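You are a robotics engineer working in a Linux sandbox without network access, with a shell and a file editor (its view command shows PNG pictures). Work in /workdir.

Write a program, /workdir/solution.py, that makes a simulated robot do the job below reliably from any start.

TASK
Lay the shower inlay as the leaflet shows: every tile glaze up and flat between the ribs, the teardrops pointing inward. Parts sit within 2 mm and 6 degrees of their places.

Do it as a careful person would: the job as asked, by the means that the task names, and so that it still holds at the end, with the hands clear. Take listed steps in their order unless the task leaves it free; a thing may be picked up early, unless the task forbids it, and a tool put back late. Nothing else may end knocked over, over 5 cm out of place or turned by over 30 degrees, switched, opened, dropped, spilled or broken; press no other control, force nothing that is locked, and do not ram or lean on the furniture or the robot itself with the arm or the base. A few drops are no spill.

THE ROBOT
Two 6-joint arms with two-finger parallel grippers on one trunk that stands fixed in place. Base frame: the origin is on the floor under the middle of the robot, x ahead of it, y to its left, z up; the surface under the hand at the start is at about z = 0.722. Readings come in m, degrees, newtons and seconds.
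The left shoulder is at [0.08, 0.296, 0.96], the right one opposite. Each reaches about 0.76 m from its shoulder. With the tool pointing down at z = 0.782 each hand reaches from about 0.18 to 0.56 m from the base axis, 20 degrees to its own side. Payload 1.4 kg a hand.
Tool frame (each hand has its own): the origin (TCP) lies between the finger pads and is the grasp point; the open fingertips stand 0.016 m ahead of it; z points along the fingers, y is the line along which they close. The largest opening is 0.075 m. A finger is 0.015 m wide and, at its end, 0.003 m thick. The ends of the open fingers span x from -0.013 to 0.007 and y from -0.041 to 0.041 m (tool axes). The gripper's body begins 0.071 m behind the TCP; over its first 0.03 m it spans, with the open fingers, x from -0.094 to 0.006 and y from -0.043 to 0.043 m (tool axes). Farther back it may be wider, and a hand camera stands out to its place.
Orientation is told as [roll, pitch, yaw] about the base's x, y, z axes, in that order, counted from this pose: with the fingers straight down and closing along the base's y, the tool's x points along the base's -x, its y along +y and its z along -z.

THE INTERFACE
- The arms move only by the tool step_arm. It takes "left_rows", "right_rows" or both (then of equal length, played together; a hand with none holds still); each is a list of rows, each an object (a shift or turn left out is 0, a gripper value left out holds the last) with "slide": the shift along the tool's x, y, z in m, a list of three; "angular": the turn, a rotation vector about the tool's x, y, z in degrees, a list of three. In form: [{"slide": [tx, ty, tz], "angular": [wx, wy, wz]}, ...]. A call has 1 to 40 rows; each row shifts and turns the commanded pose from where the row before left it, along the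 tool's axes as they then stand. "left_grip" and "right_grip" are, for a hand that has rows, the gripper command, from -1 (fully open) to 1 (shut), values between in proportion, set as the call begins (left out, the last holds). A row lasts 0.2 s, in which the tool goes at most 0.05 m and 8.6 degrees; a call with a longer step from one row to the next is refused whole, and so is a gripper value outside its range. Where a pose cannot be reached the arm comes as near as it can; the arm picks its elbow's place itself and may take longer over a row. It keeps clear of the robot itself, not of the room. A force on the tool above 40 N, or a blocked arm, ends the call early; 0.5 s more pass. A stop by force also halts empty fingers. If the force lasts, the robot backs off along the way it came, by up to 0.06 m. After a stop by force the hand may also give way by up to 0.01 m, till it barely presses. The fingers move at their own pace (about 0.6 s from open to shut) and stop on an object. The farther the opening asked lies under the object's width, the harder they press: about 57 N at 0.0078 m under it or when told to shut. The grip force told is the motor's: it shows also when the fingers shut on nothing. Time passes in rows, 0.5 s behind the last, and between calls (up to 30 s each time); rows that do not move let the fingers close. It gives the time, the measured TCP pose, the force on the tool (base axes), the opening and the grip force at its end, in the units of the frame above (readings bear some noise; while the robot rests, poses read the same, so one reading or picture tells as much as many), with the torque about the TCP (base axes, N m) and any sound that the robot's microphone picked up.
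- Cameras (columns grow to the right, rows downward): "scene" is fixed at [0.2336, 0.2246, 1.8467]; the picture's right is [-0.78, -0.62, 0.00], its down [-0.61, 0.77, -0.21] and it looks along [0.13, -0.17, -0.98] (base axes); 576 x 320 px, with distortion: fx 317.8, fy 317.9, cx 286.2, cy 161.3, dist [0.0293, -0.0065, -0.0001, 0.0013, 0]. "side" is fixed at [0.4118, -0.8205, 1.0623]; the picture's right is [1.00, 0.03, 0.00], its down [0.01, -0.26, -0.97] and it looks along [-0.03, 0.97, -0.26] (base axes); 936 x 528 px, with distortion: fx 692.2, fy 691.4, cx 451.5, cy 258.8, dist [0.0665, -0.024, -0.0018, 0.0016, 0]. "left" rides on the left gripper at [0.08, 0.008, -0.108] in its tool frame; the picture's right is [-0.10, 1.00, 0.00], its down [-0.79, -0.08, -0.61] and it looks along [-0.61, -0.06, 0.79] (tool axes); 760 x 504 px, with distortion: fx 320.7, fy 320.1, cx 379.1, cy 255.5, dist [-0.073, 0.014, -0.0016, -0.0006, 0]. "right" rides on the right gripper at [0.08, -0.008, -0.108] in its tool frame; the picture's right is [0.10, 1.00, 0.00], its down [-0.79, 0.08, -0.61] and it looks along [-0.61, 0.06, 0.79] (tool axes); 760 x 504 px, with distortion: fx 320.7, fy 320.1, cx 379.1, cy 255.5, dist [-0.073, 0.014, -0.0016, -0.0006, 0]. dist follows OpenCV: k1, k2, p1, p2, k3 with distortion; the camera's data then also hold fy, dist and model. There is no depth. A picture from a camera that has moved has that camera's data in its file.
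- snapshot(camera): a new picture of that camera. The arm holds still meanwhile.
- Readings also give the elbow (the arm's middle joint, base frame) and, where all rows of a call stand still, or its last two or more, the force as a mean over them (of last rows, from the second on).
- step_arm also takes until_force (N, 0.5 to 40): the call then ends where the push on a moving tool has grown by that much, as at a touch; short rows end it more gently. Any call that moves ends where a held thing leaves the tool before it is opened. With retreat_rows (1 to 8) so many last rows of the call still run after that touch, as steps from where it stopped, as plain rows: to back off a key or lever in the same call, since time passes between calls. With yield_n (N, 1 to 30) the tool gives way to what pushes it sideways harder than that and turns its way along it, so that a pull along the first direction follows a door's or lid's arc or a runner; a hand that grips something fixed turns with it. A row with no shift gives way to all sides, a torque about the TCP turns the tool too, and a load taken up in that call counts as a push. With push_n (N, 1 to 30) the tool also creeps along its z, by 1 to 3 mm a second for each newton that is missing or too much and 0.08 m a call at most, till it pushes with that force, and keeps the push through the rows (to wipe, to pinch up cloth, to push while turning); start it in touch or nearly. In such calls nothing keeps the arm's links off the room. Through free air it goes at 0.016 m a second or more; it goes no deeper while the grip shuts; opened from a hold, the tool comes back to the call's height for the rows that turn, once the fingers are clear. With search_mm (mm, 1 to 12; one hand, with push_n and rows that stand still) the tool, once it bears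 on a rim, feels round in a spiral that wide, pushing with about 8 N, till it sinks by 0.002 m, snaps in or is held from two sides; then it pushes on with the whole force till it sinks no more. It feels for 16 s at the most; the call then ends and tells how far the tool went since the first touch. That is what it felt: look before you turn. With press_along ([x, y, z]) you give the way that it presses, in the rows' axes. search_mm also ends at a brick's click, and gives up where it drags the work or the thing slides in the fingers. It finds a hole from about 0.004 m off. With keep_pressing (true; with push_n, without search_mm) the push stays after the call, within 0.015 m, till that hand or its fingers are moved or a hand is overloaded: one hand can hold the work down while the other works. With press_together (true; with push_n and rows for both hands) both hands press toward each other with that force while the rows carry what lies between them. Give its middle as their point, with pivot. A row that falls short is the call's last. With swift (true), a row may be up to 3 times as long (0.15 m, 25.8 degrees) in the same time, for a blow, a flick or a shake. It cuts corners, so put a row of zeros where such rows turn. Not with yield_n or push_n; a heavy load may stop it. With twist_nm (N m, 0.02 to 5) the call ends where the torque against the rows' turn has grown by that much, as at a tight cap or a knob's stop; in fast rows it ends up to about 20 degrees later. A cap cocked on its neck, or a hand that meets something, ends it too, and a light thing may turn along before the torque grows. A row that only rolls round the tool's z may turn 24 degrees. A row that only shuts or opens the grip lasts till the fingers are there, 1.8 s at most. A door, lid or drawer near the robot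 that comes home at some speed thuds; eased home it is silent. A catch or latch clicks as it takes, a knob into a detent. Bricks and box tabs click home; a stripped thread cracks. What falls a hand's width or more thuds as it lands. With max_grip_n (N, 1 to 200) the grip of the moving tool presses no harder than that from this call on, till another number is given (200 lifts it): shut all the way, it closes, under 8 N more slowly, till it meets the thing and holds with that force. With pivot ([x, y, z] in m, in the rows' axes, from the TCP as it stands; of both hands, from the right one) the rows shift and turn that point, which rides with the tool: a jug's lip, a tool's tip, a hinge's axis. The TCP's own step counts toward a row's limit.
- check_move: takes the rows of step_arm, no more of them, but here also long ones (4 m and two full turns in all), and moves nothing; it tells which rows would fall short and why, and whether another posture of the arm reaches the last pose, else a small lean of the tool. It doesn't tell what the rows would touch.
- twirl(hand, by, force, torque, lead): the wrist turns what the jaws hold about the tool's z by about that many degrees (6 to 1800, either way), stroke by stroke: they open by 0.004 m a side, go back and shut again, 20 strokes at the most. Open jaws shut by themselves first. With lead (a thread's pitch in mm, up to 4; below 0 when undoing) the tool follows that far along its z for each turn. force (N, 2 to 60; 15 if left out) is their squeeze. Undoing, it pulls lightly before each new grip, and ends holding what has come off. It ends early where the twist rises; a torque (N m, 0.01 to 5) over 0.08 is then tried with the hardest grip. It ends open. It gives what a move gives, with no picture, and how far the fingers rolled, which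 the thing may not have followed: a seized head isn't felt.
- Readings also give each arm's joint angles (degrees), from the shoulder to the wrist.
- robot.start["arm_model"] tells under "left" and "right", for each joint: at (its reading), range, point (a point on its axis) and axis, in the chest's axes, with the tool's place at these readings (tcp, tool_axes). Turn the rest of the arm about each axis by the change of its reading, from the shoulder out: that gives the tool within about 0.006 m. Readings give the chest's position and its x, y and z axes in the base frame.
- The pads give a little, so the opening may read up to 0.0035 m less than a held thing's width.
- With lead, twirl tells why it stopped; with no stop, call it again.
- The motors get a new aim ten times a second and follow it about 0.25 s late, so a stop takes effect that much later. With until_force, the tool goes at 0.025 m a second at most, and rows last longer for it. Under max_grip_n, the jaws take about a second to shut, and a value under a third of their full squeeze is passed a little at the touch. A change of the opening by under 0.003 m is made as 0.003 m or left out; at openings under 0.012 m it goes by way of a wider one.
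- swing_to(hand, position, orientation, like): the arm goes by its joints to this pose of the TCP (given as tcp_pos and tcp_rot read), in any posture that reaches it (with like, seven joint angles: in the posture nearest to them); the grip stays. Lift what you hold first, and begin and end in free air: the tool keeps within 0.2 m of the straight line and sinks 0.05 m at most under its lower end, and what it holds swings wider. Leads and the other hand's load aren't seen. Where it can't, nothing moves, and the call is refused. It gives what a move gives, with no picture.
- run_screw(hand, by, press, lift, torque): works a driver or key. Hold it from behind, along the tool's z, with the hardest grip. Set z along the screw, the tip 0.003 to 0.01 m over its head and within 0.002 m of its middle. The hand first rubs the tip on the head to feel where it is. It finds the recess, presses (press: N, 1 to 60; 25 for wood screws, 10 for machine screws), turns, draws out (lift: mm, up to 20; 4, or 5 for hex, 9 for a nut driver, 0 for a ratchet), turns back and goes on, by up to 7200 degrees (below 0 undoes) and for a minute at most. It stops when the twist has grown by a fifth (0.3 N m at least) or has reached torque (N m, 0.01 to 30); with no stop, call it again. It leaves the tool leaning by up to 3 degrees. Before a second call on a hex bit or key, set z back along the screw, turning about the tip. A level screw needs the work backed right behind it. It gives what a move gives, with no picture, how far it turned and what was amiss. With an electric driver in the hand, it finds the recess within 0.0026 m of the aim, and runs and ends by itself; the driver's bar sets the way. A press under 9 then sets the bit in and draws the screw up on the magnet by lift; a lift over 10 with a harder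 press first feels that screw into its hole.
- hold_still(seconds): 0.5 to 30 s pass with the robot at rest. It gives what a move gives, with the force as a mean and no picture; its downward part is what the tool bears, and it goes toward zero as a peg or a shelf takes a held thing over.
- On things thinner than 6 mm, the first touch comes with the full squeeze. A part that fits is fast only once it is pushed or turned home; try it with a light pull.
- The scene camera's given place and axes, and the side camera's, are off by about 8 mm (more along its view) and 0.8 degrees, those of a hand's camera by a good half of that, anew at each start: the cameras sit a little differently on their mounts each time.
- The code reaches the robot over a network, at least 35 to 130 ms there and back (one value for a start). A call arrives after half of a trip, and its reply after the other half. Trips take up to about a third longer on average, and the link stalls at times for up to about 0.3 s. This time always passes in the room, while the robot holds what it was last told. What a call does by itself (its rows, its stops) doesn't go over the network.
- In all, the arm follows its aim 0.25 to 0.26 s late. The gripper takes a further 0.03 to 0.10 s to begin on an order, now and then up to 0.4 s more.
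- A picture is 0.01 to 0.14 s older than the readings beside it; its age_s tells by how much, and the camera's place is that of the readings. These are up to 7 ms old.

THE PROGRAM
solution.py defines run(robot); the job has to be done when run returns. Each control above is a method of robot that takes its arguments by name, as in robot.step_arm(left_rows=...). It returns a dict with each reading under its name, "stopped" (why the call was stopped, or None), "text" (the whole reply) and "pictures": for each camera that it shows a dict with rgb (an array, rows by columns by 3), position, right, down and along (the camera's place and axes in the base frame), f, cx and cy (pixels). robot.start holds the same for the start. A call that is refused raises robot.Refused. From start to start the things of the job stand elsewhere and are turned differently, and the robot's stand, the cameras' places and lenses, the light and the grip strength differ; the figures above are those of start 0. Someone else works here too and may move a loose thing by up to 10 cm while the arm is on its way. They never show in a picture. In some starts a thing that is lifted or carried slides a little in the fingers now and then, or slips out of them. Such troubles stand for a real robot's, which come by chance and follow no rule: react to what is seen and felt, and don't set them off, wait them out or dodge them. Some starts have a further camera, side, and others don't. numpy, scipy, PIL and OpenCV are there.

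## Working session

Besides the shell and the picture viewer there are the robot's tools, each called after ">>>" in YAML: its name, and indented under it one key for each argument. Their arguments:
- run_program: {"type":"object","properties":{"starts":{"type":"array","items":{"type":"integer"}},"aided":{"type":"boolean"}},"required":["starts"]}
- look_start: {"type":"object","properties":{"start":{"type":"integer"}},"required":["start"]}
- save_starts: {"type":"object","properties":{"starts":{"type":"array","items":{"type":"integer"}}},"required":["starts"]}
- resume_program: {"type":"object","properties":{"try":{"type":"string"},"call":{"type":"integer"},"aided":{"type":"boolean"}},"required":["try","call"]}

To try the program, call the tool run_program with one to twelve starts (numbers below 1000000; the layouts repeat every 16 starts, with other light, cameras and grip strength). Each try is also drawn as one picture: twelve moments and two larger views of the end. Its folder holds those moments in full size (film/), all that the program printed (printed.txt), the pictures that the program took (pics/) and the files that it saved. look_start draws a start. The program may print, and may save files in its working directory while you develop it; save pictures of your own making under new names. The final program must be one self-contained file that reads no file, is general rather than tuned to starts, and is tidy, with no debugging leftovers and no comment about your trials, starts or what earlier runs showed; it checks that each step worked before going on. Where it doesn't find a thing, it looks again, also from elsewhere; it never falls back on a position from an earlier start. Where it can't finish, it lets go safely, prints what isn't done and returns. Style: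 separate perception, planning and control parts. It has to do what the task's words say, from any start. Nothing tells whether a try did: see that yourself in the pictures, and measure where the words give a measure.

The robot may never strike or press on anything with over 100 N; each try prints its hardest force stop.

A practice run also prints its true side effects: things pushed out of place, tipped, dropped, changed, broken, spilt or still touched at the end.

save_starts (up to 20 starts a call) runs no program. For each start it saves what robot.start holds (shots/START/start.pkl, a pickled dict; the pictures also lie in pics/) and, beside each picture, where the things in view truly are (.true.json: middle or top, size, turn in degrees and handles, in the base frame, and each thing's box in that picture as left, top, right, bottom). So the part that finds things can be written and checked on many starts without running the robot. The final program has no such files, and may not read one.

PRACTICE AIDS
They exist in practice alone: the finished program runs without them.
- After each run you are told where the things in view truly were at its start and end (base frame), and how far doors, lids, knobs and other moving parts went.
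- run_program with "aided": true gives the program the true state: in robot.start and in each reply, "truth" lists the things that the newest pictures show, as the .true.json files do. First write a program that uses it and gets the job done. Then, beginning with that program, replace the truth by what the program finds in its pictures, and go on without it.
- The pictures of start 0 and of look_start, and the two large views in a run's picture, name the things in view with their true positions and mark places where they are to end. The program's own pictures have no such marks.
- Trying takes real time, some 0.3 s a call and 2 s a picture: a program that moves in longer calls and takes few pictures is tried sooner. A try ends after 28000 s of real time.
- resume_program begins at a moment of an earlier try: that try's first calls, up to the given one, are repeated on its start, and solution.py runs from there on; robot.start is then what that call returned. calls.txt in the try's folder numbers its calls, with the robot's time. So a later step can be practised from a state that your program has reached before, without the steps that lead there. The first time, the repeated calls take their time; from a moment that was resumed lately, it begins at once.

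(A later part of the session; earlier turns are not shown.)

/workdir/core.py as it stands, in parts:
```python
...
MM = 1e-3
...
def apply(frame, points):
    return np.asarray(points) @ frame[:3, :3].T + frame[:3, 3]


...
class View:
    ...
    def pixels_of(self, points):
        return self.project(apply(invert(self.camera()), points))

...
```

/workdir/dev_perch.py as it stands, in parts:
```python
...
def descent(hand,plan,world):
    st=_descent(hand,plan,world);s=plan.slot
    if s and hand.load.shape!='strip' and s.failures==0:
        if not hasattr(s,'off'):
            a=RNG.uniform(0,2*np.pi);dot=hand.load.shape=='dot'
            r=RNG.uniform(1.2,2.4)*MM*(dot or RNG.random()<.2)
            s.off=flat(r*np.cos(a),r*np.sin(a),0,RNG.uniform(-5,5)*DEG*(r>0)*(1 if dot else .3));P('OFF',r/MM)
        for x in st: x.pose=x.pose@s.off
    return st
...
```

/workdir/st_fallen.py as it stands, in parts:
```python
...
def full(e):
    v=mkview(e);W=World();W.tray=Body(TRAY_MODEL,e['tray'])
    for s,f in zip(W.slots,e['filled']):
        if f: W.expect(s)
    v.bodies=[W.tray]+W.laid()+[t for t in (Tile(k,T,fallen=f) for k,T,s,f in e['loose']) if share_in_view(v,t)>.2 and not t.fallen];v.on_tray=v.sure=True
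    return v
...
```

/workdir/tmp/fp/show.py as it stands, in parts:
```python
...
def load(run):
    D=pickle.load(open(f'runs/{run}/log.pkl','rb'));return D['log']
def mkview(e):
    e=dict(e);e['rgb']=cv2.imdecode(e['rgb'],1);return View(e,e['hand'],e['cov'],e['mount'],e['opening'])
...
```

```bash
cd /workdir && cat src/90_job.py src/80_skills.py
```

```text
# ======================================================================================
# The job
# ======================================================================================

class Job:
    """Works through the leaflet, one checked action at a time."""

    SECONDS = 5000

    def __init__(self, robot):
        self.hands = [Hand(robot, side) for side in ("left", "right")]
        self.world = World()
        self.planner = Planner(self.world, self.hands)
        self.worker = Worker(self.world, self.hands)

    def go_to_see(self, hand, point, distance, yaw, slant=0):
        self.worker.travel(hand, self.planner.viewpoint(hand, point, distance, yaw * DEG, slant * DEG))

    def measure_mount(self, hand):
        """Find the camera's seat on its hand from the fingers, against other backgrounds if need be."""
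        self.worker.park(hand)
        results = []
        while len(results) < 3 and all(score < 0.6 for _, score in results):
            if results:
                hand.move(shift(0.04, -hand.sign * 0.06, -0.02) @ hand.where())
            views = []
            for opening in (WIDEST, 28 * MM):
                hand.set_opening(opening)
                views.append(hand.view())
            results.append(find_mount(views))
        hand.mount, _ = max(results, key=lambda result: result[1])
        hand.set_opening(0, max_grip_n=10)

    def find_tray(self, hand):
        known = [] if self.world.tray is None else [self.world.tray.pose[:2, 3]] * 2
        points = known + [(0.44, 0.05), (0.44, 0.2), (0.44, -0.12), (0.55, 0.05), (0.33, 0.05)] * 2
        for point, yaw in zip(points, itertools.cycle((-60, -20, -85))):
            with suppress(Trouble):
                self.go_to_see(hand, np.r_[point, FLOOR], 0.3, hand.sign * yaw)
                if self.world.find_tray(hand):
                    return
        raise Trouble("the tray was not found")

    def keep_tray(self, hand):
        if self.world.tray_lost:
            self.world.tray_lost = False
            self.find_tray(hand)

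    def prepare(self):
        """Measure each camera's seat, and each arm's errors against the tray; then find the tiles."""
        for hand in self.hands:
            self.measure_mount(hand)
        for hand in self.hands:
            self.find_tray(hand)
            for yaw in (-100, 0):
                with suppress(Trouble):
                    self.go_to_see(hand, self.world.tray.pose[:3, 3], 0.2, hand.sign * yaw)
                    self.world.look(hand, search=True)
        self.search(24)

    def search(self, looks):
        """Look round, each time from elsewhere, till every tile is accounted for."""
        for _ in range(looks):
            if self.world.missing():
                with suppress(Trouble):
                    hand, where = self.planner.lookout()
                    self.keep_tray(hand)
                    self.worker.travel(hand, where)
                    self.world.look(hand, search=True)

    def carry(self, plan):
        """Take a tile and set it down; if it will not go where it should, put it aside."""
        hand = plan.hand
        self.worker.take(plan)
        for attempt in range(5):
            try:
                self.keep_tray(hand)
                self.worker.set_down(plan)
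                return plan
            except Trouble:
                hand.wait()
                if attempt == 4 or not hand.load or not hand.holds(hand.load):
                    raise
            if attempt >= 2:
                if plan.slot:
                    plan.slot.failures += 1
                plan = min((self.planner.aside(hand), plan), key=lambda plan: not np.isfinite(plan.cost))

    def act(self, plan):
        if isinstance(plan, Transfer):
            plan = self.carry(plan)
        elif plan.slot:
            plan.slot.nudges += 1
            plan.slot.state = "unsure"
            self.worker.drag(plan)
        else:
            self.world.lose(self.worker.drag(plan))
        if plan.slot:
            self.check(plan.hand, plan.slot)
        else:
            self.world.suspect(plan.end.middle(), 0.05, 3)
            self.world.look(plan.hand, search=True)

    def check(self, hand, slot):
        """See whether a tile sits in its slot; unless that is plain, look again from other sides.

        A dot shows a raised edge only to a slanting look.
        """
        self.world.expect(slot)
        seating = Seating(slot.kind, slot.tile.pose, self.world.bodies())
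        for turn in (0, 100, -100):
            yaw = angles_of(hand.where())[0] / DEG
            if turn and slot.tile.shape == "dot":
                self.go_to_see(hand, slot.tile.middle(), 0.18, -np.copysign(90, yaw), 38)
            elif turn:
                self.go_to_see(hand, slot.tile.middle(), 0.19, yaw + turn)
            seating.weigh(self.world.look(hand))
            if seating.is_plain():
                break
        self.world.judge(slot, seating)

    def advance(self, step):
        hand = self.worker.active()
        self.keep_tray(hand)
        for slot in self.world.having("unsure"):
            self.go_to_see(hand, slot.tile.middle(), 0.19, angles_of(hand.where())[0] / DEG + 30)
            self.check(hand, slot)
        self.search(6)
        if not all(slot.state == "seated" for slot in step):
            plan = self.planner.choose(step)
            if not np.isfinite(plan.cost):
                self.world.reconsider()
                raise Trouble("no tile can be had")
            self.act(plan)

    def complete(self, step):
        failures = 0
        while failures < 10 and self.has_time() and not all(slot.state == "seated" for slot in step):
            self.planner.whim = 0.7 * failures
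            try:
                self.advance(step)
                failures = 0
            except Trouble:
                failures += 1
                self.let_go()

    def inspect(self):
        """Look over the whole inlay from two sides, and mark the tiles that need a closer look."""
        hand, slots = self.worker.active(), self.world.having("seated")
        seatings = [Seating(slot.kind, slot.tile.pose, self.world.bodies()) for slot in slots]
        for yaw in (-90, 0):
            self.go_to_see(hand, self.world.tray.pose[:3, 3], 0.21, hand.sign * yaw)
            view = self.world.look(hand)
            for seating in seatings:
                seating.weigh(view)
        for slot, seating in zip(slots, seatings):
            if not seating.is_there() or seating.perched(-0.05):
                slot.state = "unsure"

    def has_time(self):
        return max(hand.clock() for hand in self.hands) < self.SECONDS

    def let_go(self):
        for hand in self.hands:
            with suppress(Trouble):
                self.worker.let_go(hand)

    def work(self):
        self.prepare()
        for step in self.world.steps:
            self.complete(step)
        with suppress(Trouble):
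            self.inspect()
        for step in self.world.steps:
            self.complete(step)

    def finish(self):
        """Leave the hands empty and clear, and tell what is not done."""
        self.let_go()
        for hand in self.hands:
            with suppress(Trouble):
                self.worker.park(hand)
        undone = [slot for slot in self.world.slots if slot.state != "seated"]
        for slot in undone:
            print(f"Not done: {slot} ({slot.state}).")
        if not undone:
            print("The inlay is laid.")


def run(robot):
    job = Job(robot)
    try:
        job.work()
    except Trouble as trouble:
        print(f"Stopped: {trouble}.")
    finally:
        job.finish()
# ======================================================================================
# Control: taking, setting down and dragging tiles
# ======================================================================================

class Worker:
    """The skills of the two hands, each steered by its camera."""

    SQUEEZE = {"octagon": 25, "dot": 20, "strip": 45}
    CRUISE = TABLE + 50 * MM

    def __init__(self, world, hands):
        self.world, self.hands = world, hands

    def active(self):
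        return min(self.hands, key=lambda hand: hand.parked)

    def park(self, hand):
        if not hand.parked:
            self.cross(hand, flat(0.33, hand.sign * 0.44, 0.90, hand.sign * 0.3))
            hand.parked = True

    def travel(self, hand, *stops, pace=0.035):
        for other in self.hands:
            if other is not hand:
                self.park(other)
        self.cross(hand, *stops, pace=pace)

    def cross(self, hand, *stops, pace=0.035):
        """Rise clear of the tiles, cross over and come down."""
        level = self.CRUISE + 0.015 * bool(hand.load and hand.load.shape == "strip")
        way = [hand.where(), *stops]
        way = [raised(where, max(level - where[2, 3], 0)) for where in way] + [stops[-1]]
        legs = zip([hand.where()] + way, way)
        way = [end for start, end in legs if norm(twist_between(start, end)) > 2 * MM]
        if way and not hand.move(*way, pace=pace):
            raise Trouble(f"the {hand.side} hand did not get there")

    def approach(self, hand, tile, where):
        """Come above a pose given in the tile's frame; gives the tile as it is found there, and the view."""
        self.travel(hand, raised(tile.pose @ where, 45 * MM))
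        view = self.world.look(hand, search=True)
        if tile in self.world.laid():
            return tile, view
        found = self.world.nearest(tile, 12 * MM)
        if found is None or found.score < 0.55:
            self.world.lose(found or tile)
            raise Trouble("the tile is not where it was")
        found.pose = turned_like(found.pose, tile.pose, tile.symmetry)
        if abs(angles_of(invert(found.pose) @ tile.pose)[0]) > 10 * DEG:
            raise Trouble("the tile has turned")
        return found, view

    def close_in(self, hand, tile, where, tolerance):
        """Bring the hand to a pose given in the tile's frame, picture by picture."""
        for attempt in range(6):
            view = self.world.look(hand)
            if tile in self.world.loose and tile.score < 0.45:
                raise Trouble("the tile is not where it was")
            error = twist_between(view.hand, tile.pose @ where)
            slack = 1 + 0.15 * attempt
            if (norm(error[3:5]) < tolerance * slack and abs(error[5]) < 1.0 * MM * slack
                    and norm(error[:3]) < 1.8 * DEG * slack or attempt == 5 or hand.blocked()):
                break
            hand.adjust(error * (1 if norm(error[3:]) > 3 * MM else 0.7), rest=1)
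        if norm(error[3:5]) > 6 * MM or abs(error[5]) > 4.5 * MM:
            raise Trouble("the fingers did not come to the tile")

    def take(self, plan):
        hand = plan.hand
        hand.set_opening(plan.opening)
        tile, view = self.approach(hand, plan.tile, plan.grasp)
        slide = slide_to_end(view, tile) if tile.shape == "strip" and not tile.fallen else 0.0
        if slide is None:
            self.world.lose(tile)
            raise Trouble("neither end of the strip shows")
        tile.pose = tile.pose @ shift(slide)
        grasp = tile.pose @ plan.grasp
        if abs(slide) > 12 * MM or hand.margin(grasp) < 0:
            raise Trouble("the grasp has to be chosen anew")
        hand.move(raised(grasp, tile.top() - grasp[2, 3] + 6 * MM), pace=0.02)
        self.close_in(hand, tile, plan.grasp, 1.8 * MM)
        hand.set_opening(0, max_grip_n=self.SQUEEZE[tile.shape])
        self.world.handled.add(tile.kind)
        if not hand.holds(tile):
            if hand.opening() < 3 * MM and tile.shape == "dot" and tile.on_table():
                self.world.mirages.append(tile.middle())
            hand.set_opening(plan.opening)
            self.world.lose(tile)
            raise Trouble("the fingers missed the tile")
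        self.world.loose.remove(tile)
        hand.load, hand.grip = tile, settled_grip(hand.where(), tile, plan.grasp)
        tile.in_hand, tile.spread, hand.grip_seen = True, None, False

    def watch_load(self, hand):
        """Look at the tile in the fingers; True if the hand's pose is known from the picture."""
        view = self.world.look(hand)
        if not hand.holds(hand.load):
            raise Trouble("the tile has left the fingers")
        return view.sure

    def steer(self, hand, stage, by_sight):
        """Bring the held tile to a stage of its way down, picture by picture."""
        for part in () if stage.push is None else (1, 0.4, 0.4):
            hand.push(part * stage.push)
            self.watch_load(hand)
            if not stage.falls_short(hand.load.pose):
                break
        if stage.sink:
            hand.glide([0, 0, -stage.sink])
        for attempt in range(11):
            if stage.cornered and stage.astray(hand.load.pose):
                return False
            change = stage.correction(hand.load.pose, 1 + 0.06 * attempt, hand.rests())
            if change is None or attempt == 10 or hand.blocked():
                return change is None or not by_sight
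            where = hand.load.pose @ invert(hand.grip)
            hand.adjust(twist_between(where, change @ where), rest=1)
            if not self.watch_load(hand) and by_sight:
                return False

    def set_down(self, plan):
        hand, tile, by_sight = plan.hand, plan.hand.load, plan.slot is not None
        above = raised(descent(hand, plan, self.world)[0].pose, 10 * MM) @ invert(hand.grip)
        inward = (self.world.tray.pose - hand.where())[:2, 3]
        detour = [shift(*0.7 * inward) @ hand.where()] * int(tile.shape == "strip" and inward[0] < -0.12)
        self.travel(hand, *detour, above, pace=0.025)
        if not ((self.watch_load(hand) or not by_sight)
                and all(self.steer(hand, stage, by_sight) for stage in descent(hand, plan, self.world))):
            hand.move(raised(hand.where(), 14 * MM), pace=0.01)
            raise Trouble("the tile did not come to its place")
        self.release(hand)
        self.withdraw(hand)

    def release(self, hand):
        hand.set_opening(hand.opening() + 3.3 * MM if hand.load.fallen else hand.load.width + RELEASE)
        hand.load = None

    def withdraw(self, hand):
        """Draw the fingers back, upward and along their pads."""
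        where = hand.where()
        back = unit(np.array([0, 0, 1]) - where[2, 1] * where[:3, 1])
        hand.move(shift(*35 * MM * back) @ where, pace=0.015)

    def let_go(self, hand):
        """After a mishap: lower whatever is still held till it touches, and come clear."""
        if hand.load:
            if hand.opening() > 5 * MM:
                hand.adjust(np.r_[0, 0, 0, 0, 0, TABLE - hand.where()[2, 3]], until_force=8)
            self.world.mislay(hand.load.kind, apply(hand.where(), hand.grip[:3, 3]))
            self.release(hand)
        if hand.where()[2, 3] < self.CRUISE - 10 * MM:
            self.withdraw(hand)

    def drag(self, plan):
        hand = plan.hand
        hand.set_opening(0, max_grip_n=10)
        where = invert(plan.tile.pose) @ plan.contact
        tile, _ = self.approach(hand, plan.tile, where)
        hover = invert(tile.pose) @ raised(tile.pose @ where, 4 * MM)
        hand.move(raised(tile.pose @ hover, 4 * MM), pace=0.02)
        self.close_in(hand, tile, hover, 1.2 * MM)
        self.world.handled.add(tile.kind)
        gap = (hand.where() - tile.pose @ where)[2, 3]
        hand.glide([0, 0, -gap - plan.press])
        hand.glide([*(plan.way + 8 * MM * unit(plan.way)), 0])
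        hand.glide([*-6 * MM * unit(plan.way) * (tile.shape == "strip"), plan.press + 8 * MM])
        hand.move(raised(hand.where(), 30 * MM), pace=0.015)
        return tile
```

```bash
cd /workdir && cat fin.py; ls runs/032_start13; cat dev_strips.py; cat build.py
```

```text
from show import *
import re,os
ims=[]
for run in sys.argv[1:]:
    L=load(run);best=None
    txt=open(f'runs/{run}/log.txt').read();tail=txt[txt.rindex('INSPECT'):]
    n=int(re.findall(r'#(\d+)',txt[:txt.rindex('INSPECT')])[-int(os.environ.get("K",1))])
    e=L[n];v=mkview(e)
    u,w=np.meshgrid(np.arange(-120,120,.65),np.arange(-130,130,.65),indexing='ij')
    p=v.pixels_of(apply(e['tray'],np.c_[u.ravel(),w.ravel(),np.full(u.size,10)]*MM)).reshape(*u.shape,2).astype(np.float32)
    im=cv2.remap(v.rgb,p[...,0],p[...,1],cv2.INTER_CUBIC);cv2.putText(im,run[-7:]+('+' if 'PLAN' in tail else ''),(4,14),0,.5,(255,0,255),2);ims.append(im)
while len(ims)%4: ims.append(ims[0]*0)
cv2.imwrite('tmp/v.png',np.vstack([np.hstack(ims[i:i+4]) for i in range(0,len(ims),4)])[...,::-1])
calls.txt
film
film.png
log.pkl
log.txt
pics
printed.txt
solution.py
def work(self):
    self.prepare();self.complete(self.world.steps[0])
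    hand=self.worker.active()
    self.go_to_see(hand,self.world.tray.pose[:3,3],0.21,hand.sign*-90);self.world.look(hand)
Job.work=work
def finish(self):
    self.let_go();print([s.state for s in self.world.steps[0]]);P('EMPTY',[s.state for s in self.world.steps[0]],max(h.clock() for h in self.hands))
Job.finish=finish
Job.SECONDS=900
import glob,sys
parts=sorted(glob.glob('/workdir/src/[0-9]*.py'))
code=''.join(open(p).read() for p in parts).rstrip()+'\n'
open('/workdir/core.py','w').write(code)
for extra in sys.argv[1:]:
    if extra!='final': code+='\n\n'+open(extra).read()
if len(sys.argv)>1: open('/workdir/solution.py','w').write(code)
if len(sys.argv)>1:
    import runpy
    print('run' in runpy.run_path('/workdir/solution.py'),len(code.split('\n')),'lines')
```

```bash
cd /workdir && cat src/65_plans.py
```

```text
# ======================================================================================
# Planning: grasps, transfers and drags
# ======================================================================================

DEPTHS = {"octagon": 5 * MM, "dot": 5 * MM, "strip": 6.5 * MM}
RELEASE = 5 * MM
LOWEST = 6 * MM
STRIP_ROLLS = np.array([0, 4, -4, 8, -8, 12, -12, 16, -16]) * DEG
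CORNER_PUSH = shift(-15 * MM)
# A fallen strip is let go tilted past its balance; this is its pose then, from the upright one.
RIGHTING = (shift(0, SIZES["strip"][1] / 2, MM) @ pose(attitude(0.0, 0.0, 58 * DEG))
            @ shift(0, SIZES["strip"][2] / 2))


def grasp_pose(shape, face, lean, offset, roll, opening, depth):
    """The hand in the tile's frame, with the part of the pads that touches centred on it."""
    _, width, height = SIZES[shape]
    bearing = depth * (1 / np.tan(max(21 * DEG + lean, 21 * DEG)) - np.tan(lean)) / 3
    bearing += 2 * MM * max(-lean / (21 * DEG), 0)
    sine, cosine = abs(np.sin(roll)), np.cos(roll)
    wanted = depth * (1 - cosine) + width / 2 * sine
    possible = (height - depth - (opening / 2 + 3 * MM) * sine - 1.2 * MM) / cosine
    middle = flat(0, 0, 0, face * 2 * np.pi / SYMMETRY[shape]) @ shift(-offset - bearing, 0, height - depth)
    return middle @ pose(attitude(0.0, 0.0, roll)) @ pose(attitude(0.0, lean), (0, 0, -min(wanted, possible)))


class Grasps:
    """The ways to take a tile of one shape, by style, face and hold.

    The hold (lean and offset) lasts till the tile is set down. The style (roll, opening and
    depth) matters only for taking it, as the tile turns flush with the pads. After a steep
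    roll or on a shallow grasp a strip does so only in part, which is too rough to lay it with.
    """

    def __init__(self, shape):
        width, depth = SIZES[shape][1], DEPTHS[shape]
        if shape == "strip":
            offsets = np.array([45, 60, 75, 90]) * MM
            styles = [(roll * DEG, width + play * MM, depth, (roll / 14) ** 2 + (13 - play) / 10)
                      for roll in (0, 8, -8, 15, -15, 21, -21, 26, -26) for play in (13, 9)]
            styles += [(roll * DEG, width + 13 * MM, 4 * MM, 5.0) for roll in (0, 10, -10, 20, -20)]
        else:
            offsets = [0.0]
            styles = [(0.0, width + play * MM, part * depth, (13 - play) / 12 + 5 * (1 - part))
                      for play in (13, 7) for part in (1, 0.65)]
        holds = list(itertools.product(np.arange(-15, 41, 5) * DEG, offsets))
        self.poses = np.array([[[grasp_pose(shape, face, *hold, *style[:3]) for hold in holds]
                                for face in range(SYMMETRY[shape])] for style in styles])
        rolls, self.openings, depths, self.style_costs = np.array(styles).T
        self.rough = (np.abs(rolls) > 18 * DEG) | (depths < depth) & (shape == "strip")
        best, breadth = np.array((-5, 16) if shape == "strip" else (-12, 35)) * DEG
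        leans, offsets = np.array(holds).T
        glaze_hidden = np.maximum(leans - 20 * DEG, 0) / (8 * DEG)
        self.hold_costs = ((leans - best) / breadth) ** 2 + (offsets / 0.08) ** 4 + glaze_hidden ** 2


GRASPS = {shape: Grasps(shape) for shape in SIZES}


def settled_grip(hand_pose, tile, grasp):
    """The tile's pose in the hand once the pads have centred it and turned it flush."""
    face = attitude(angles_of(grasp)[0])[:, 1]
    grip = invert(hand_pose) @ tile.pose
    normal = grip[:3, :3] @ face
    spot = grasp[:3, 3] - face * (grasp[:3, 3] @ face)
    edges = apply(grip, [[*(spot + side * face * tile.width / 2)[:2], tile.height] for side in (-1, 1)])
    turn = Rotation.from_rotvec(np.cross(normal, (0, 1, 0)) / np.sqrt(normal[1])).as_matrix()
    grip = about(edges[edges[:, 2].argmin()], pose(turn)) @ grip
    grip[1, 3] = 0
    return grip


class Stage:
    """A pose on a tile's way down, and how near a point of the tile has to come to its place.

    The limits are in millimetres along, across, below and above, and in degrees of tilt and yaw.
    The leeway is the height over the pose that will do once the hand rests on something. A
    stage may begin with a push against a stop, or by sinking to take up the joints' slack. While
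    cornered, the point is not steered sideways.
    """

    def __init__(self, where, limits, point=(0, 0, 0), leeway=0.0, push=None):
        self.pose, self.point, self.leeway = where, shift(*point), leeway
        self.limits = np.array(limits) * [MM, MM, MM, MM, DEG, DEG]
        self.axes = attitude(angles_of(where)[0])
        self.push, self.sink, self.cornered = push, 0.0, False

    def astray(self, where, slack=1.0):
        miss = ((self.pose - where) @ self.point)[:3, 3] @ self.axes
        return norm(miss[:2] / self.limits[:2]) > slack

    def falls_short(self, where):
        """Whether the push has yet to bring the point into its corner."""
        miss = ((self.pose - where) @ self.point)[:2, 3]
        return self.cornered and miss @ self.push[:2] > 2.5 * MM * norm(self.push)

    def correction(self, where, slack, resting):
        """The change of pose that brings a tile nearer, or None if it is near enough."""
        here, limits = where @ self.point, self.limits * slack
        error = twist_between(here, self.pose @ self.point)
        tilt, level = norm(error[:2]), -max(limits[3], self.leeway * resting) < error[5] < limits[2]
        if level and not self.astray(where, slack) and tilt < limits[4] and abs(error[2]) < limits[5]:
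            return None
        error *= np.repeat((tilt > 0.55 * self.limits[4], 1, not self.cornered, not level), (2, 1, 2, 1))
        error *= np.where(np.abs(error) > np.repeat((DEG, 2 * MM), 3), 0.95, 0.7)
        return displace(here, error) @ invert(here)


def strip_stages(hand, goal, tray):
    """A strip's near end dips into the channel and is pushed into its corner; then it comes level.

    The more slanting the camera's sight of that end is, the farther from the corner it dips in.
    A strip that is rolled for reach is kept down at that end, or its raised edge would mount the rim.
    """
    end = np.sign(invert(hand.grip)[0, 3])
    inward = np.sign((invert(goal) @ tray.pose)[1, 3])
    rolled = goal @ pose(attitude(0.0, 0.0, STRIP_ROLLS))
    hands = raised(rolled, 0.02) @ invert(hand.grip)
    margins = np.minimum(hand.margin(hands), hand.margin(hands @ CORNER_PUSH))
    roll = STRIP_ROLLS[np.argmax(np.minimum(margins, 7 * DEG))]
    tip = np.array([end * hand.load.length / 2, 0, 0])
    sight = (invert(hand.grip) @ hand.mount)[:3, 3] - tip
    gap = 4 + 4 * np.clip(end * sight[0] / sight[2], 0, 1)

    def stage(height, back, aside, pitch, limits):
        turn = about(tip, pose(attitude(0.0, -end * pitch * DEG) @ attitude(0.0, 0.0, roll)))
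        lift = height * MM + hand.load.width / 2 * abs(np.sin(roll))
        where = goal @ shift(-end * back * MM, inward * aside * MM, lift) @ turn
        return Stage(where, limits, tip, RIM - 2.5 * MM - lift)

    hover = stage(13, gap, 1.3, 4, (2, 0.9, 1.5, 3, 1.4, 0.4))
    dip = stage(3.5, gap, 1.0, 4, (2.5, 1.4, 2.5, 1.5, 1.4, 0.5))
    home = stage(3, -0.7, -0.4, 3.5, (3.8, 2.2, 3.5, 2.5, 1.6, 0.35))
    level = stage(1.2, -0.7, -0.4, 0, (4.2, 2.4, 2.5, 1.6, 1.2, 0.5))
    home.push = goal[:3, :3] @ [end * (gap + 4), -inward * 4, 0] * MM
    level.sink = 3 * MM if roll else 0.0
    home.cornered = level.cornered = True
    return [hover, dip, home, level]


def descent(hand, plan, world):
    """The stages by which the tile in a hand comes down to where it is let go."""
    tile = hand.load
    if plan.slot is None:
        if not tile.fallen:
            return [Stage(raised(plan.goal, 1.5 * MM), (4, 4, 1.5, 1.5, 2.5, 4), leeway=6 * MM)]
        far = plan.goal[:3, :3] @ [-np.sign(invert(hand.grip)[0, 3]), 0, 0]
        dipped = displace(plan.goal, np.r_[np.cross((0, 0, 1), far) * DEG, 0, 0, 2.5 * MM])
        return [Stage(dipped, (4, 4, 1.5, 1.5, 1, 4), leeway=6 * MM),
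                Stage(plan.goal, (12,) * 6, push=np.array([0, 0, -5 * MM]))]
    goal = turned_like(world.place_of(plan.slot), plan.goal, tile.symmetry)
    if tile.shape == "strip":
        return strip_stages(hand, goal, world.tray)
    heights = np.arange(LOWEST, 13 * MM, 0.25 * MM)
    hands = np.array([raised(goal, height) for height in heights]) @ invert(hand.grip)
    gaps = clearance(hands, hand_points(tile.width + RELEASE), world.obstacles())
    height = heights[np.argmax(np.minimum(gaps, 1.5 * MM))]
    return [Stage(raised(goal, 14 * MM), (1.5, 1.5, 2.5, 4, 1.8, 2)),
            Stage(raised(goal, height), (0.55, 0.55, 1.2, 2, 1.8, 1.2))]


def drag_spot(tile, along, direction):
    """Where to press on a tile so that it does not tip; a strip is drawn sideways by its back edge."""
    heading = direction @ tile.pose[:2, :2]
    if tile.shape != "strip":
        return np.r_[heading * (tile.width / 2 - 14 * MM), tile.height]
    hooked = abs(heading[1]) > 0.3
    return np.array([along, -np.sign(heading[1]) * hooked * (tile.width / 2 + 3 * MM), tile.height])


def dragged(tile, spot, step):
    """Where a tile comes when a fingertip that rests at a spot on it takes a small step."""
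    arm = tile.pose[:2, :2] @ spot[:2]
    turn = (arm[0] * step[1] - arm[1] * step[0]) / ((tile.length / 3.7) ** 2 + arm @ arm)
    return tile.twin(shift(*step) @ about(apply(tile.pose, spot), flat(0, 0, 0, turn)) @ tile.pose)


class Transfer:
    """A hand takes a tile by a grasp and sets it down at a goal, in a slot or on the table."""

    def __init__(self, cost=np.inf, hand=None, tile=None, grasp=None, opening=None, goal=None):
        self.cost, self.hand, self.tile = cost, hand, tile
        self.grasp, self.opening, self.goal = grasp, opening, goal
        self.slot = self.end = None


class Drag:
    """A hand presses its shut fingertips on a tile and draws it along a way."""

    def __init__(self, cost=np.inf, hand=None, tile=None, contact=None, way=None, press=None):
        self.cost, self.hand, self.tile = cost, hand, tile
        self.contact, self.way, self.press = contact, way, press
        self.slot, self.end = None, tile


def strain(hand, readings):
    """The cost of working with a nearly straight arm."""
    return np.maximum(hand.arm.stretch(readings) / (4 * MM) + 3, 0) ** 2


def cheapest(plans):
    return min(plans, key=lambda plan: plan.cost, default=Transfer())


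class Planner:
    """Chooses the next tile, the hand and the way, for the world as it is now."""

    EASY = 4.0
    DETOUR = 1.5

    def __init__(self, world, hands):
        self.world, self.hands = world, hands
        self.random = np.random.default_rng(0)
        self.whim = 0.0

    def choose(self, slots):
        """The next thing to do toward filling these slots; its cost is infinite if there is none."""
        for slot in self.world.having("perched"):
            plan = self.nudge(slot)
            if np.isfinite(plan.cost):
                return plan
        stray, kinds = self.world.stray(), [slot.kind for slot in slots if slot.state == "empty"]
        tiles = [stray] if stray else [tile for tile in self.world.loose if tile.kind in kinds]
        slots = [slot for slot in self.world.having("empty") if slot.kind in [tile.kind for tile in tiles]]
        if not slots:
            return Transfer()
        places = [self.places(slot.kind, self.world.place_of(slot), stray) for slot in slots]
        table = [[self.transfer(tile, picks, *place)
                  if tile.kind == slot.kind and tile.kind in kinds and not tile.fallen
                  else Transfer() for slot, place in zip(slots, places)]
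                 for tile, picks in zip(tiles, map(self.picks, tiles))]
        costs = np.array([[min(plan.cost, 50 + 50 * (tile.kind != slot.kind))
                           + 0.3 * norm(tile.middle() - self.world.place_of(slot)[:3, 3])
                           + 10 * min(slot.failures, 3)
                           for slot, plan in zip(slots, row)] for tile, row in zip(tiles, table)])
        pairs = sorted(zip(*linear_sum_assignment(costs)), key=lambda pair: costs[pair])
        for i, j in pairs:
            plan = table[i][j]
            plan.slot = slots[j]
            if plan.cost > self.EASY and tiles[i].kind == slots[j].kind:
                plan = cheapest([plan, self.drag(tiles[i], places[j]), self.restage(tiles[i], places[j])])
            if np.isfinite(plan.cost):
                return plan
        return self.shove(stray) if stray else self.make_room(tiles[pairs[0][0]])

    def pose_costs(self, hand, hands, opening, obstacles, room):
        """What it costs to work at each pose: infinite out of reach or too near an obstacle."""
        costs = np.full(hands.shape[:-2], np.inf)
        chance = hand.arm.stretch(hands) < 0.03
        hands = hands[chance]
        if len(hands):
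            readings = hand.calibration.to_read(hands)
            margin = np.minimum(hand.arm.margin(readings), hand.arm.margin(raised(readings, 0.04)) + 3 * DEG)
            gap, trunk = clearance(hands, hand_points(opening), obstacles), trunk_clearance(readings)
            cost = (np.maximum(1 - margin / (20 * DEG), 0) ** 2 * 1.5 + np.maximum(0.02 - trunk, 0) * 100
                    + strain(hand, readings) + np.maximum(room + 2 * MM - gap, 0) / (4 * MM)
                    + self.whim * self.random.random(len(hands)))
            fits = (margin > 3 * DEG) & (gap > room) & (trunk > 3 * MM)
            fits &= jut(hands) < np.maximum(self.world.farthest(), hands[:, 0, 3] + 0.03)
            costs[chance] = np.where(fits, cost, np.inf)
        return costs

    def picks(self, tile, but=None, rough=False):
        """For each hand, by face and hold: the cost and the style of the best way to take a tile."""
        grasps, obstacles = GRASPS[tile.shape], self.world.obstacles(but or tile)
        results = []
        for hand in self.hands:
            costs = np.full(grasps.poses.shape[:3], np.inf)
            for opening in set(grasps.openings):
                styles = (grasps.openings == opening) & (rough | ~grasps.rough)
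                hands = tile.pose @ grasps.poses[styles]
                costs[styles] = self.pose_costs(hand, hands, opening, obstacles, 1.8 * MM)
                if not tile.on_table():
                    costs[styles] += self.pose_costs(hand, hands, tile.width, obstacles, MM) / 4
            costs += grasps.style_costs[:, None, None] + norm(tile.pose[:2, 3] - hand.arm.base[:2])
            results.append((costs.min(0), costs.argmin(0)))
        return results

    def places(self, kind, goal, but=None):
        """The goal and, for each hand, by face and hold: the cost of setting a tile down there."""
        shape, in_tray = SHAPES[kind], goal[2, 3] > FLOOR - MM
        rolls = STRIP_ROLLS if shape == "strip" and in_tray else np.zeros(1)
        above = raised(goal, (LOWEST + 2 * MM) * in_tray) @ pose(attitude(0.0, 0.0, rolls))
        hands, obstacles = above[:, None, None] @ GRASPS[shape].poses[0], self.world.obstacles(but)
        extra = (rolls[:, None, None] / (8 * DEG)) ** 2 + GRASPS[shape].hold_costs * (1 if in_tray else 0.1)
        results = []
        for hand in self.hands:
            costs = self.pose_costs(hand, hands, SIZES[shape][1] + RELEASE, obstacles, MM) + extra
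            if len(rolls) > 1:
                costs += strain(hand, hand.calibration.to_read(hands @ CORNER_PUSH))
            results.append(costs.min(0))
        return goal, results

    def transfer(self, tile, picks, goal, places):
        """The best way, over both hands and the turns at which the tile looks the same."""
        grasps, count, plans = GRASPS[tile.shape], SYMMETRY[tile.shape], []
        for turn in range(tile.symmetry):
            turned = goal @ flat(0, 0, 0, turn * 2 * np.pi / count)
            swing = abs(angles_of(invert(tile.pose) @ turned)[0])
            for hand, (taking, styles), setting in zip(self.hands, picks, places):
                total = taking + np.roll(setting, -turn, axis=0) + 0.2 * swing
                index = np.unravel_index(total.argmin(), total.shape)
                style = styles[index]
                plans.append(Transfer(total[index], hand, tile, grasps.poses[style][index],
                                      grasps.openings[style], turned))
        return cheapest(plans)

    def free_places(self, tile):
        """Poses on the table beside the tray where the tile would have room, the nearest first."""
        centre, others = self.world.tray.pose[:2, 3], self.world.obstacles(tile)
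        offsets = itertools.product(np.arange(-0.08, 0.17, 0.03), np.arange(-0.54, 0.55, 0.03))
        for point in centre + sorted(offsets, key=lambda offset: norm(np.array(offset))):
            for yaw in np.arange(8 if tile.shape == "strip" or tile.kind == "blue" else 1) * 45 * DEG:
                there = Tile(tile.kind, flat(*point, TABLE, yaw))
                outline = there.footprint()
                if (outline[:, 0].min() > centre[0] - 0.12 and np.abs(outline[:, 1]).max() < 0.56
                        and all(gap_between(outline, other) > 0.02 for other, _ in others)):
                    yield there

    def restage(self, tile, place, away_from=None):
        """Carry a tile to a free place from which it is easier to lay."""
        picks, plans = self.picks(tile, rough=True), []
        if min(costs.min() for costs, _ in picks) == np.inf:
            return Transfer()
        spots = (there for there in self.free_places(tile)
                 if away_from is None or gap_between(there.footprint(), away_from.footprint()) > 0.08)
        for there in itertools.islice(spots, 240):
            goal = there.pose @ RIGHTING if tile.fallen else there.pose
            plan = self.transfer(tile, picks, *self.places(tile.kind, goal, tile))
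            if np.isfinite(plan.cost):
                then = self.transfer(there, self.picks(there, tile), *place).cost
                plan.cost += self.DETOUR + (then if tile.on_table() and not tile.fallen else min(then, 20))
                plan.end, plan.grasp = there, raised(plan.grasp, 1.2 * MM * tile.fallen)
                plans.append(plan)
            if len(plans) == 40:
                break
        return cheapest(plans)

    def aside(self, hand):
        """Set the tile in a hand down on the nearest free place that the hand reaches well."""
        tile, obstacles, plans = hand.load, self.world.obstacles(), []
        turns = pose(attitude(np.arange(8 if tile.shape != "strip" else 1) * 45 * DEG))
        for there in itertools.islice(self.free_places(tile), 400):
            goals = there.pose @ turns
            hands = raised(goals, 5 * MM) @ invert(hand.grip)
            costs = self.pose_costs(hand, hands, tile.width + RELEASE, obstacles, MM)
            goal = goals[costs.argmin()]
            plans.append(Transfer(costs.min() + 3 * norm((goal - tile.pose)[:2, 3]), hand, tile, goal=goal))
            plans[-1].end = tile.twin(goal)
        return cheapest(plans)

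    def make_room(self, stuck):
        """Carry off the nearest neighbour of a tile that can be neither taken nor dragged."""
        others = [tile for tile in self.world.loose if tile is not stuck]
        for tile in sorted(others, key=lambda tile: gap_between(tile.footprint(), stuck.footprint()))[:4]:
            slots = [slot for slot in self.world.slots if slot.kind == tile.kind]
            slot = min(slots, key=lambda slot: slot.state != "empty")
            plan = self.restage(tile, self.places(tile.kind, self.world.place_of(slot)), stuck)
            if np.isfinite(plan.cost):
                return plan
        return Transfer()

    def contact(self, tile, spot, way):
        """The best drag with the fingertips at this spot of a tile, by the hand's poses alone."""
        options = range(-105, 106, 15), range(-10, 31, 10), (0, 15, -15, 30, -30, 40, -40, 48, -48, 55, -55)
        yaws, leans, rolls = np.array(list(itertools.product(*options))).T * DEG
        point, obstacles, plans = apply(tile.pose, spot), self.world.obstacles(tile), []
        press = (7 if abs(spot[1]) > tile.width / 2 else 4) * MM
        for hand in self.hands:
            out = point[:2] - hand.arm.base[:2]
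            turns = attitude(np.arctan2(out[1], out[0]) + yaws, leans, rolls)
            lowest = np.outer(-np.sign(rolls), [0, 2.7 * MM, 0])
            hands = pose(turns, point - np.einsum("nij,nj->ni", turns, lowest))
            costs = (leans ** 2 + rolls ** 2) * 1.5 + 0.1 * np.abs(yaws) + norm(out)
            for there in (hands, shift(*way) @ hands):
                costs += self.pose_costs(hand, raised(there, 4 * MM), 0, obstacles, 2 * MM) / 2
            plans.append(Drag(costs.min(), hand, tile, hands[costs.argmin()], way, press))
        return cheapest(plans)

    def nudge(self, slot):
        """Draw a tile that has come to rest on a rib into its pocket, by a spot that has far to go.

        The fingers get little hold on a dot's steep glaze, so every other time they push its side.
        """
        tile = slot.tile
        spots = circle(0.2, 16) * [tile.length, tile.width]
        points = carry_outline(tile.pose, spots)
        ways = carry_outline(self.world.place_of(slot), spots) - points
        best = np.argmax(norm(ways) - 0.2 * ((points - tile.pose[:2, 3]) * unit(ways)).sum(1))
        point, way, lead = apply(tile.pose, (*spots[best], tile.height)), ways[best], 2 * MM
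        press = np.clip(point[2] - FLOOR - tile.height, 2 * MM, 5 * MM) + (2 + slot.nudges) * MM
        if tile.shape == "dot" and slot.nudges % 2 == 0:
            glaze = carry_outline(tile.pose @ shift(0, 0, tile.height), tile_outline("dot"))
            behind = point[:2] - np.outer(np.arange(50) * 0.5 * MM, unit(way))
            edge = behind[np.argmax(depth_inside(glaze, behind) < 0)]
            point, lead, press = np.r_[edge - 5 * MM * unit(way), FLOOR + tile.height], 3 * MM, 2 * MM
        plan = self.contact(tile, apply(invert(tile.pose), point), way + lead * unit(way))
        plan.slot, plan.press = slot, press
        return plan

    def shove(self, tile):
        """Draw a tile that cannot be taken where it lies some way, best onto what it leans on."""
        plans = []
        for direction in circle(1, 12):
            spot = drag_spot(tile, self.random.uniform(-0.04, 0.04), direction)
            plan = self.contact(tile, spot, 0.02 * direction)
            plan.cost += 6 * np.clip(direction @ tile.pose[:2, 2], -0.2, 0.2) + 4 * self.random.random()
            plans.append(plan)
        return cheapest(plans)

    def shortfall(self, tile):
        """By about how far a tile lies beyond an easy grasp."""
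        spots = apply(tile.pose, np.outer(np.linspace(-1, 1, 5) * (tile.length - tile.width) / 3, (1, 0, 0)))
        outs = np.array([spots[:, :2] - hand.arm.base[:2] for hand in self.hands])
        return (norm(outs) - 0.56 - 0.04 * np.abs(unit(outs) @ tile.pose[:2, 0])).min()

    def slides(self, tile, spot, direction):
        """The ways that a tile can be dragged in this direction, each with where it ends."""
        centre = self.world.tray.pose[0, 3]
        others = [(other, min(gap_between(tile.footprint(), other), 6 * MM))
                  for other, _ in self.world.obstacles(tile)]
        start, ends = tile.footprint(), []
        for count in range(1, 10):
            tile = dragged(tile, spot, 0.01 * direction)
            outline = tile.footprint()
            if (outline[:, 0].min() < min(start[:, 0].min(), centre - 0.12)
                    or outline[:, 0].max() > max(start[:, 0].max() + 0.012, centre + 0.22)
                    or np.abs(outline[:, 1]).max() > max(np.abs(start[:, 1]).max(), 0.47)
                    or any(gap_between(outline, other) < least for other, least in others)):
                break
            ends.append((0.01 * count * direction, tile))
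        return ends[::-2]

    def drag(self, tile, place):
        """Drag a tile to where it is easier to take, or at least nearer."""
        options, now = [], self.shortfall(tile)
        alongs = np.array([-100, -55, 0, 55, 100]) * MM if tile.shape == "strip" else [0]
        for along, direction in itertools.product(alongs if tile.on_table() else [], circle(1, 12)):
            spot = drag_spot(tile, along, direction)
            for way, there in self.slides(tile, spot, direction):
                if self.shortfall(there) < max(now - 8 * MM, 0):
                    options.append((self.shortfall(there), spot, way, there))
        plans = []
        for short, spot, way, there in sorted(options, key=lambda option: option[0])[:80]:
            plan = self.contact(tile, spot, way)
            if np.isfinite(plan.cost):
                plan.end, then = there, self.transfer(there, self.picks(there, tile), *place).cost
                plan.cost = (2 * self.DETOUR + 0.3 * plan.cost + 5 * norm(way) + 20 * tile.fallen
                             + min(then, 20 + 100 * max(short, 0)))
                plans.append(plan)
        return cheapest(plans)

    def viewpoint(self, hand, point, distance, yaw, slant=0.0):
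        return viewpoint(hand, point, distance, yaw, slant, self.world.farthest())

    def lookout(self):
        """A hand and a pose that show the part of the table that is known least."""
        point = self.world.least_known()
        hand = min(self.hands, key=lambda hand: norm(point[:2] - hand.arm.base[:2]) + 0.08 * hand.parked)
        out = point[:2] - hand.arm.base[:2]
        yaw = np.arctan2(out[1], out[0]) + self.random.uniform(-70, 70) * DEG
        distance = self.random.uniform(0.2, 0.26) if self.world.handled else 0.29
        return hand, self.viewpoint(hand, point, distance, yaw)
```

```bash
cd /workdir && cat > fin2.py <<'E'
from show import *
import re,os
ims=[]
for run in sys.argv[1:]:
    L=load(run)
    txt=open(f'runs/{run}/log.txt').read()
    n=int(re.findall(r'#(\d+)',txt)[-1])
    e=L[n];v=mkview(e)
    u,w=np.meshgrid(np.arange(-130,130,.65),np.arange(-140,140,.65),indexing='ij')
    p=v.pixels_of(apply(e['tray'],np.c_[u.ravel(),w.ravel(),np.full(u.size,10)]*MM)).reshape(*u.shape,2).astype(np.float32)
    im=cv2.remap(v.rgb,p[...,0],p[...,1],cv2.INTER_CUBIC);cv2.putText(im,run[-7:],(4,14),0,.5,(255,0,255),2);ims.append(im)
while len(ims)%4: ims.append(ims[0]*0)
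cv2.imwrite('tmp/v.png',np.vstack([np.hstack(ims[i:i+4]) for i in range(0,len(ims),4)])[...,::-1])
E
python fin2.py $(ls runs | grep ^032) && python build.py dev_common.py dev_perch.py
```

```text
True 2823 lines
```

View /workdir/tmp/v.png

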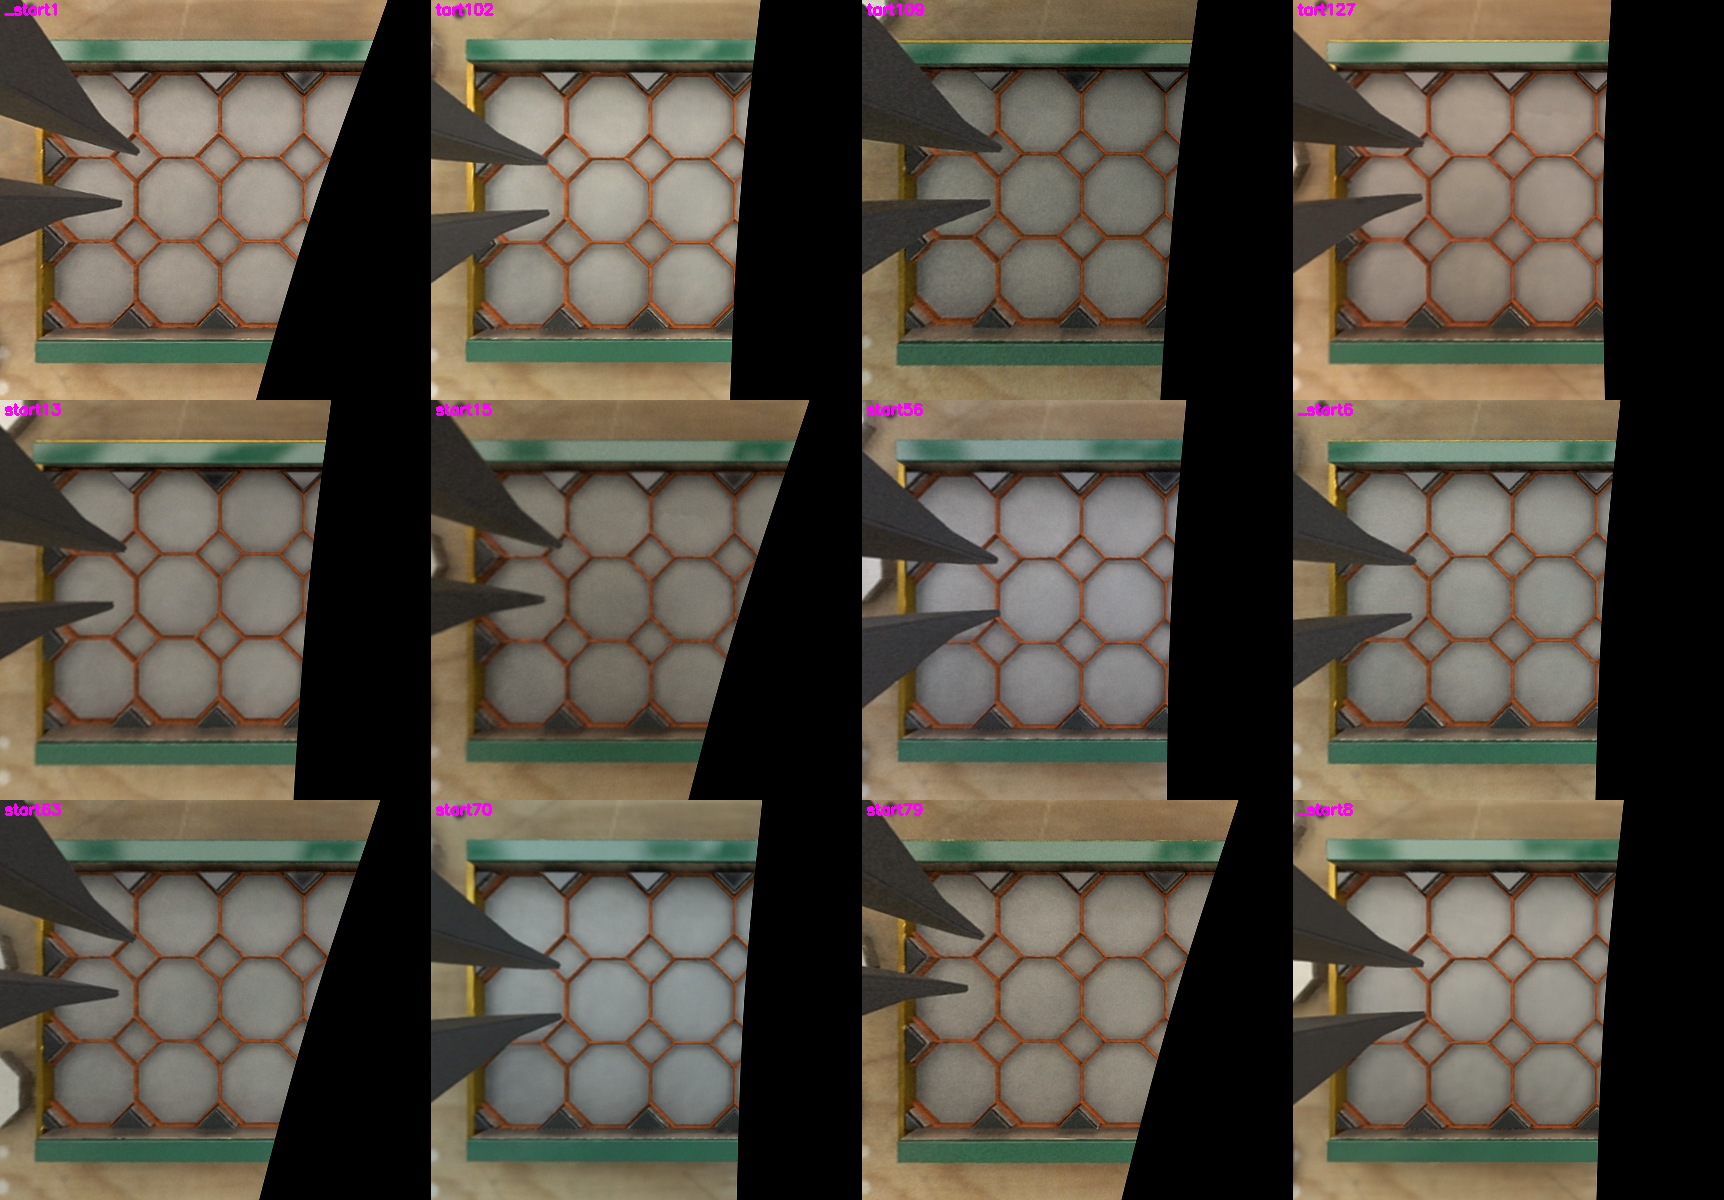

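```bash
cd /workdir && sed -i 's/RNG.uniform(1.2,2.4)/RNG.uniform(1.7,3.2)/' dev_perch.py && python build.py dev_common.py dev_perch.py
```

```text
True 2823 lines
```

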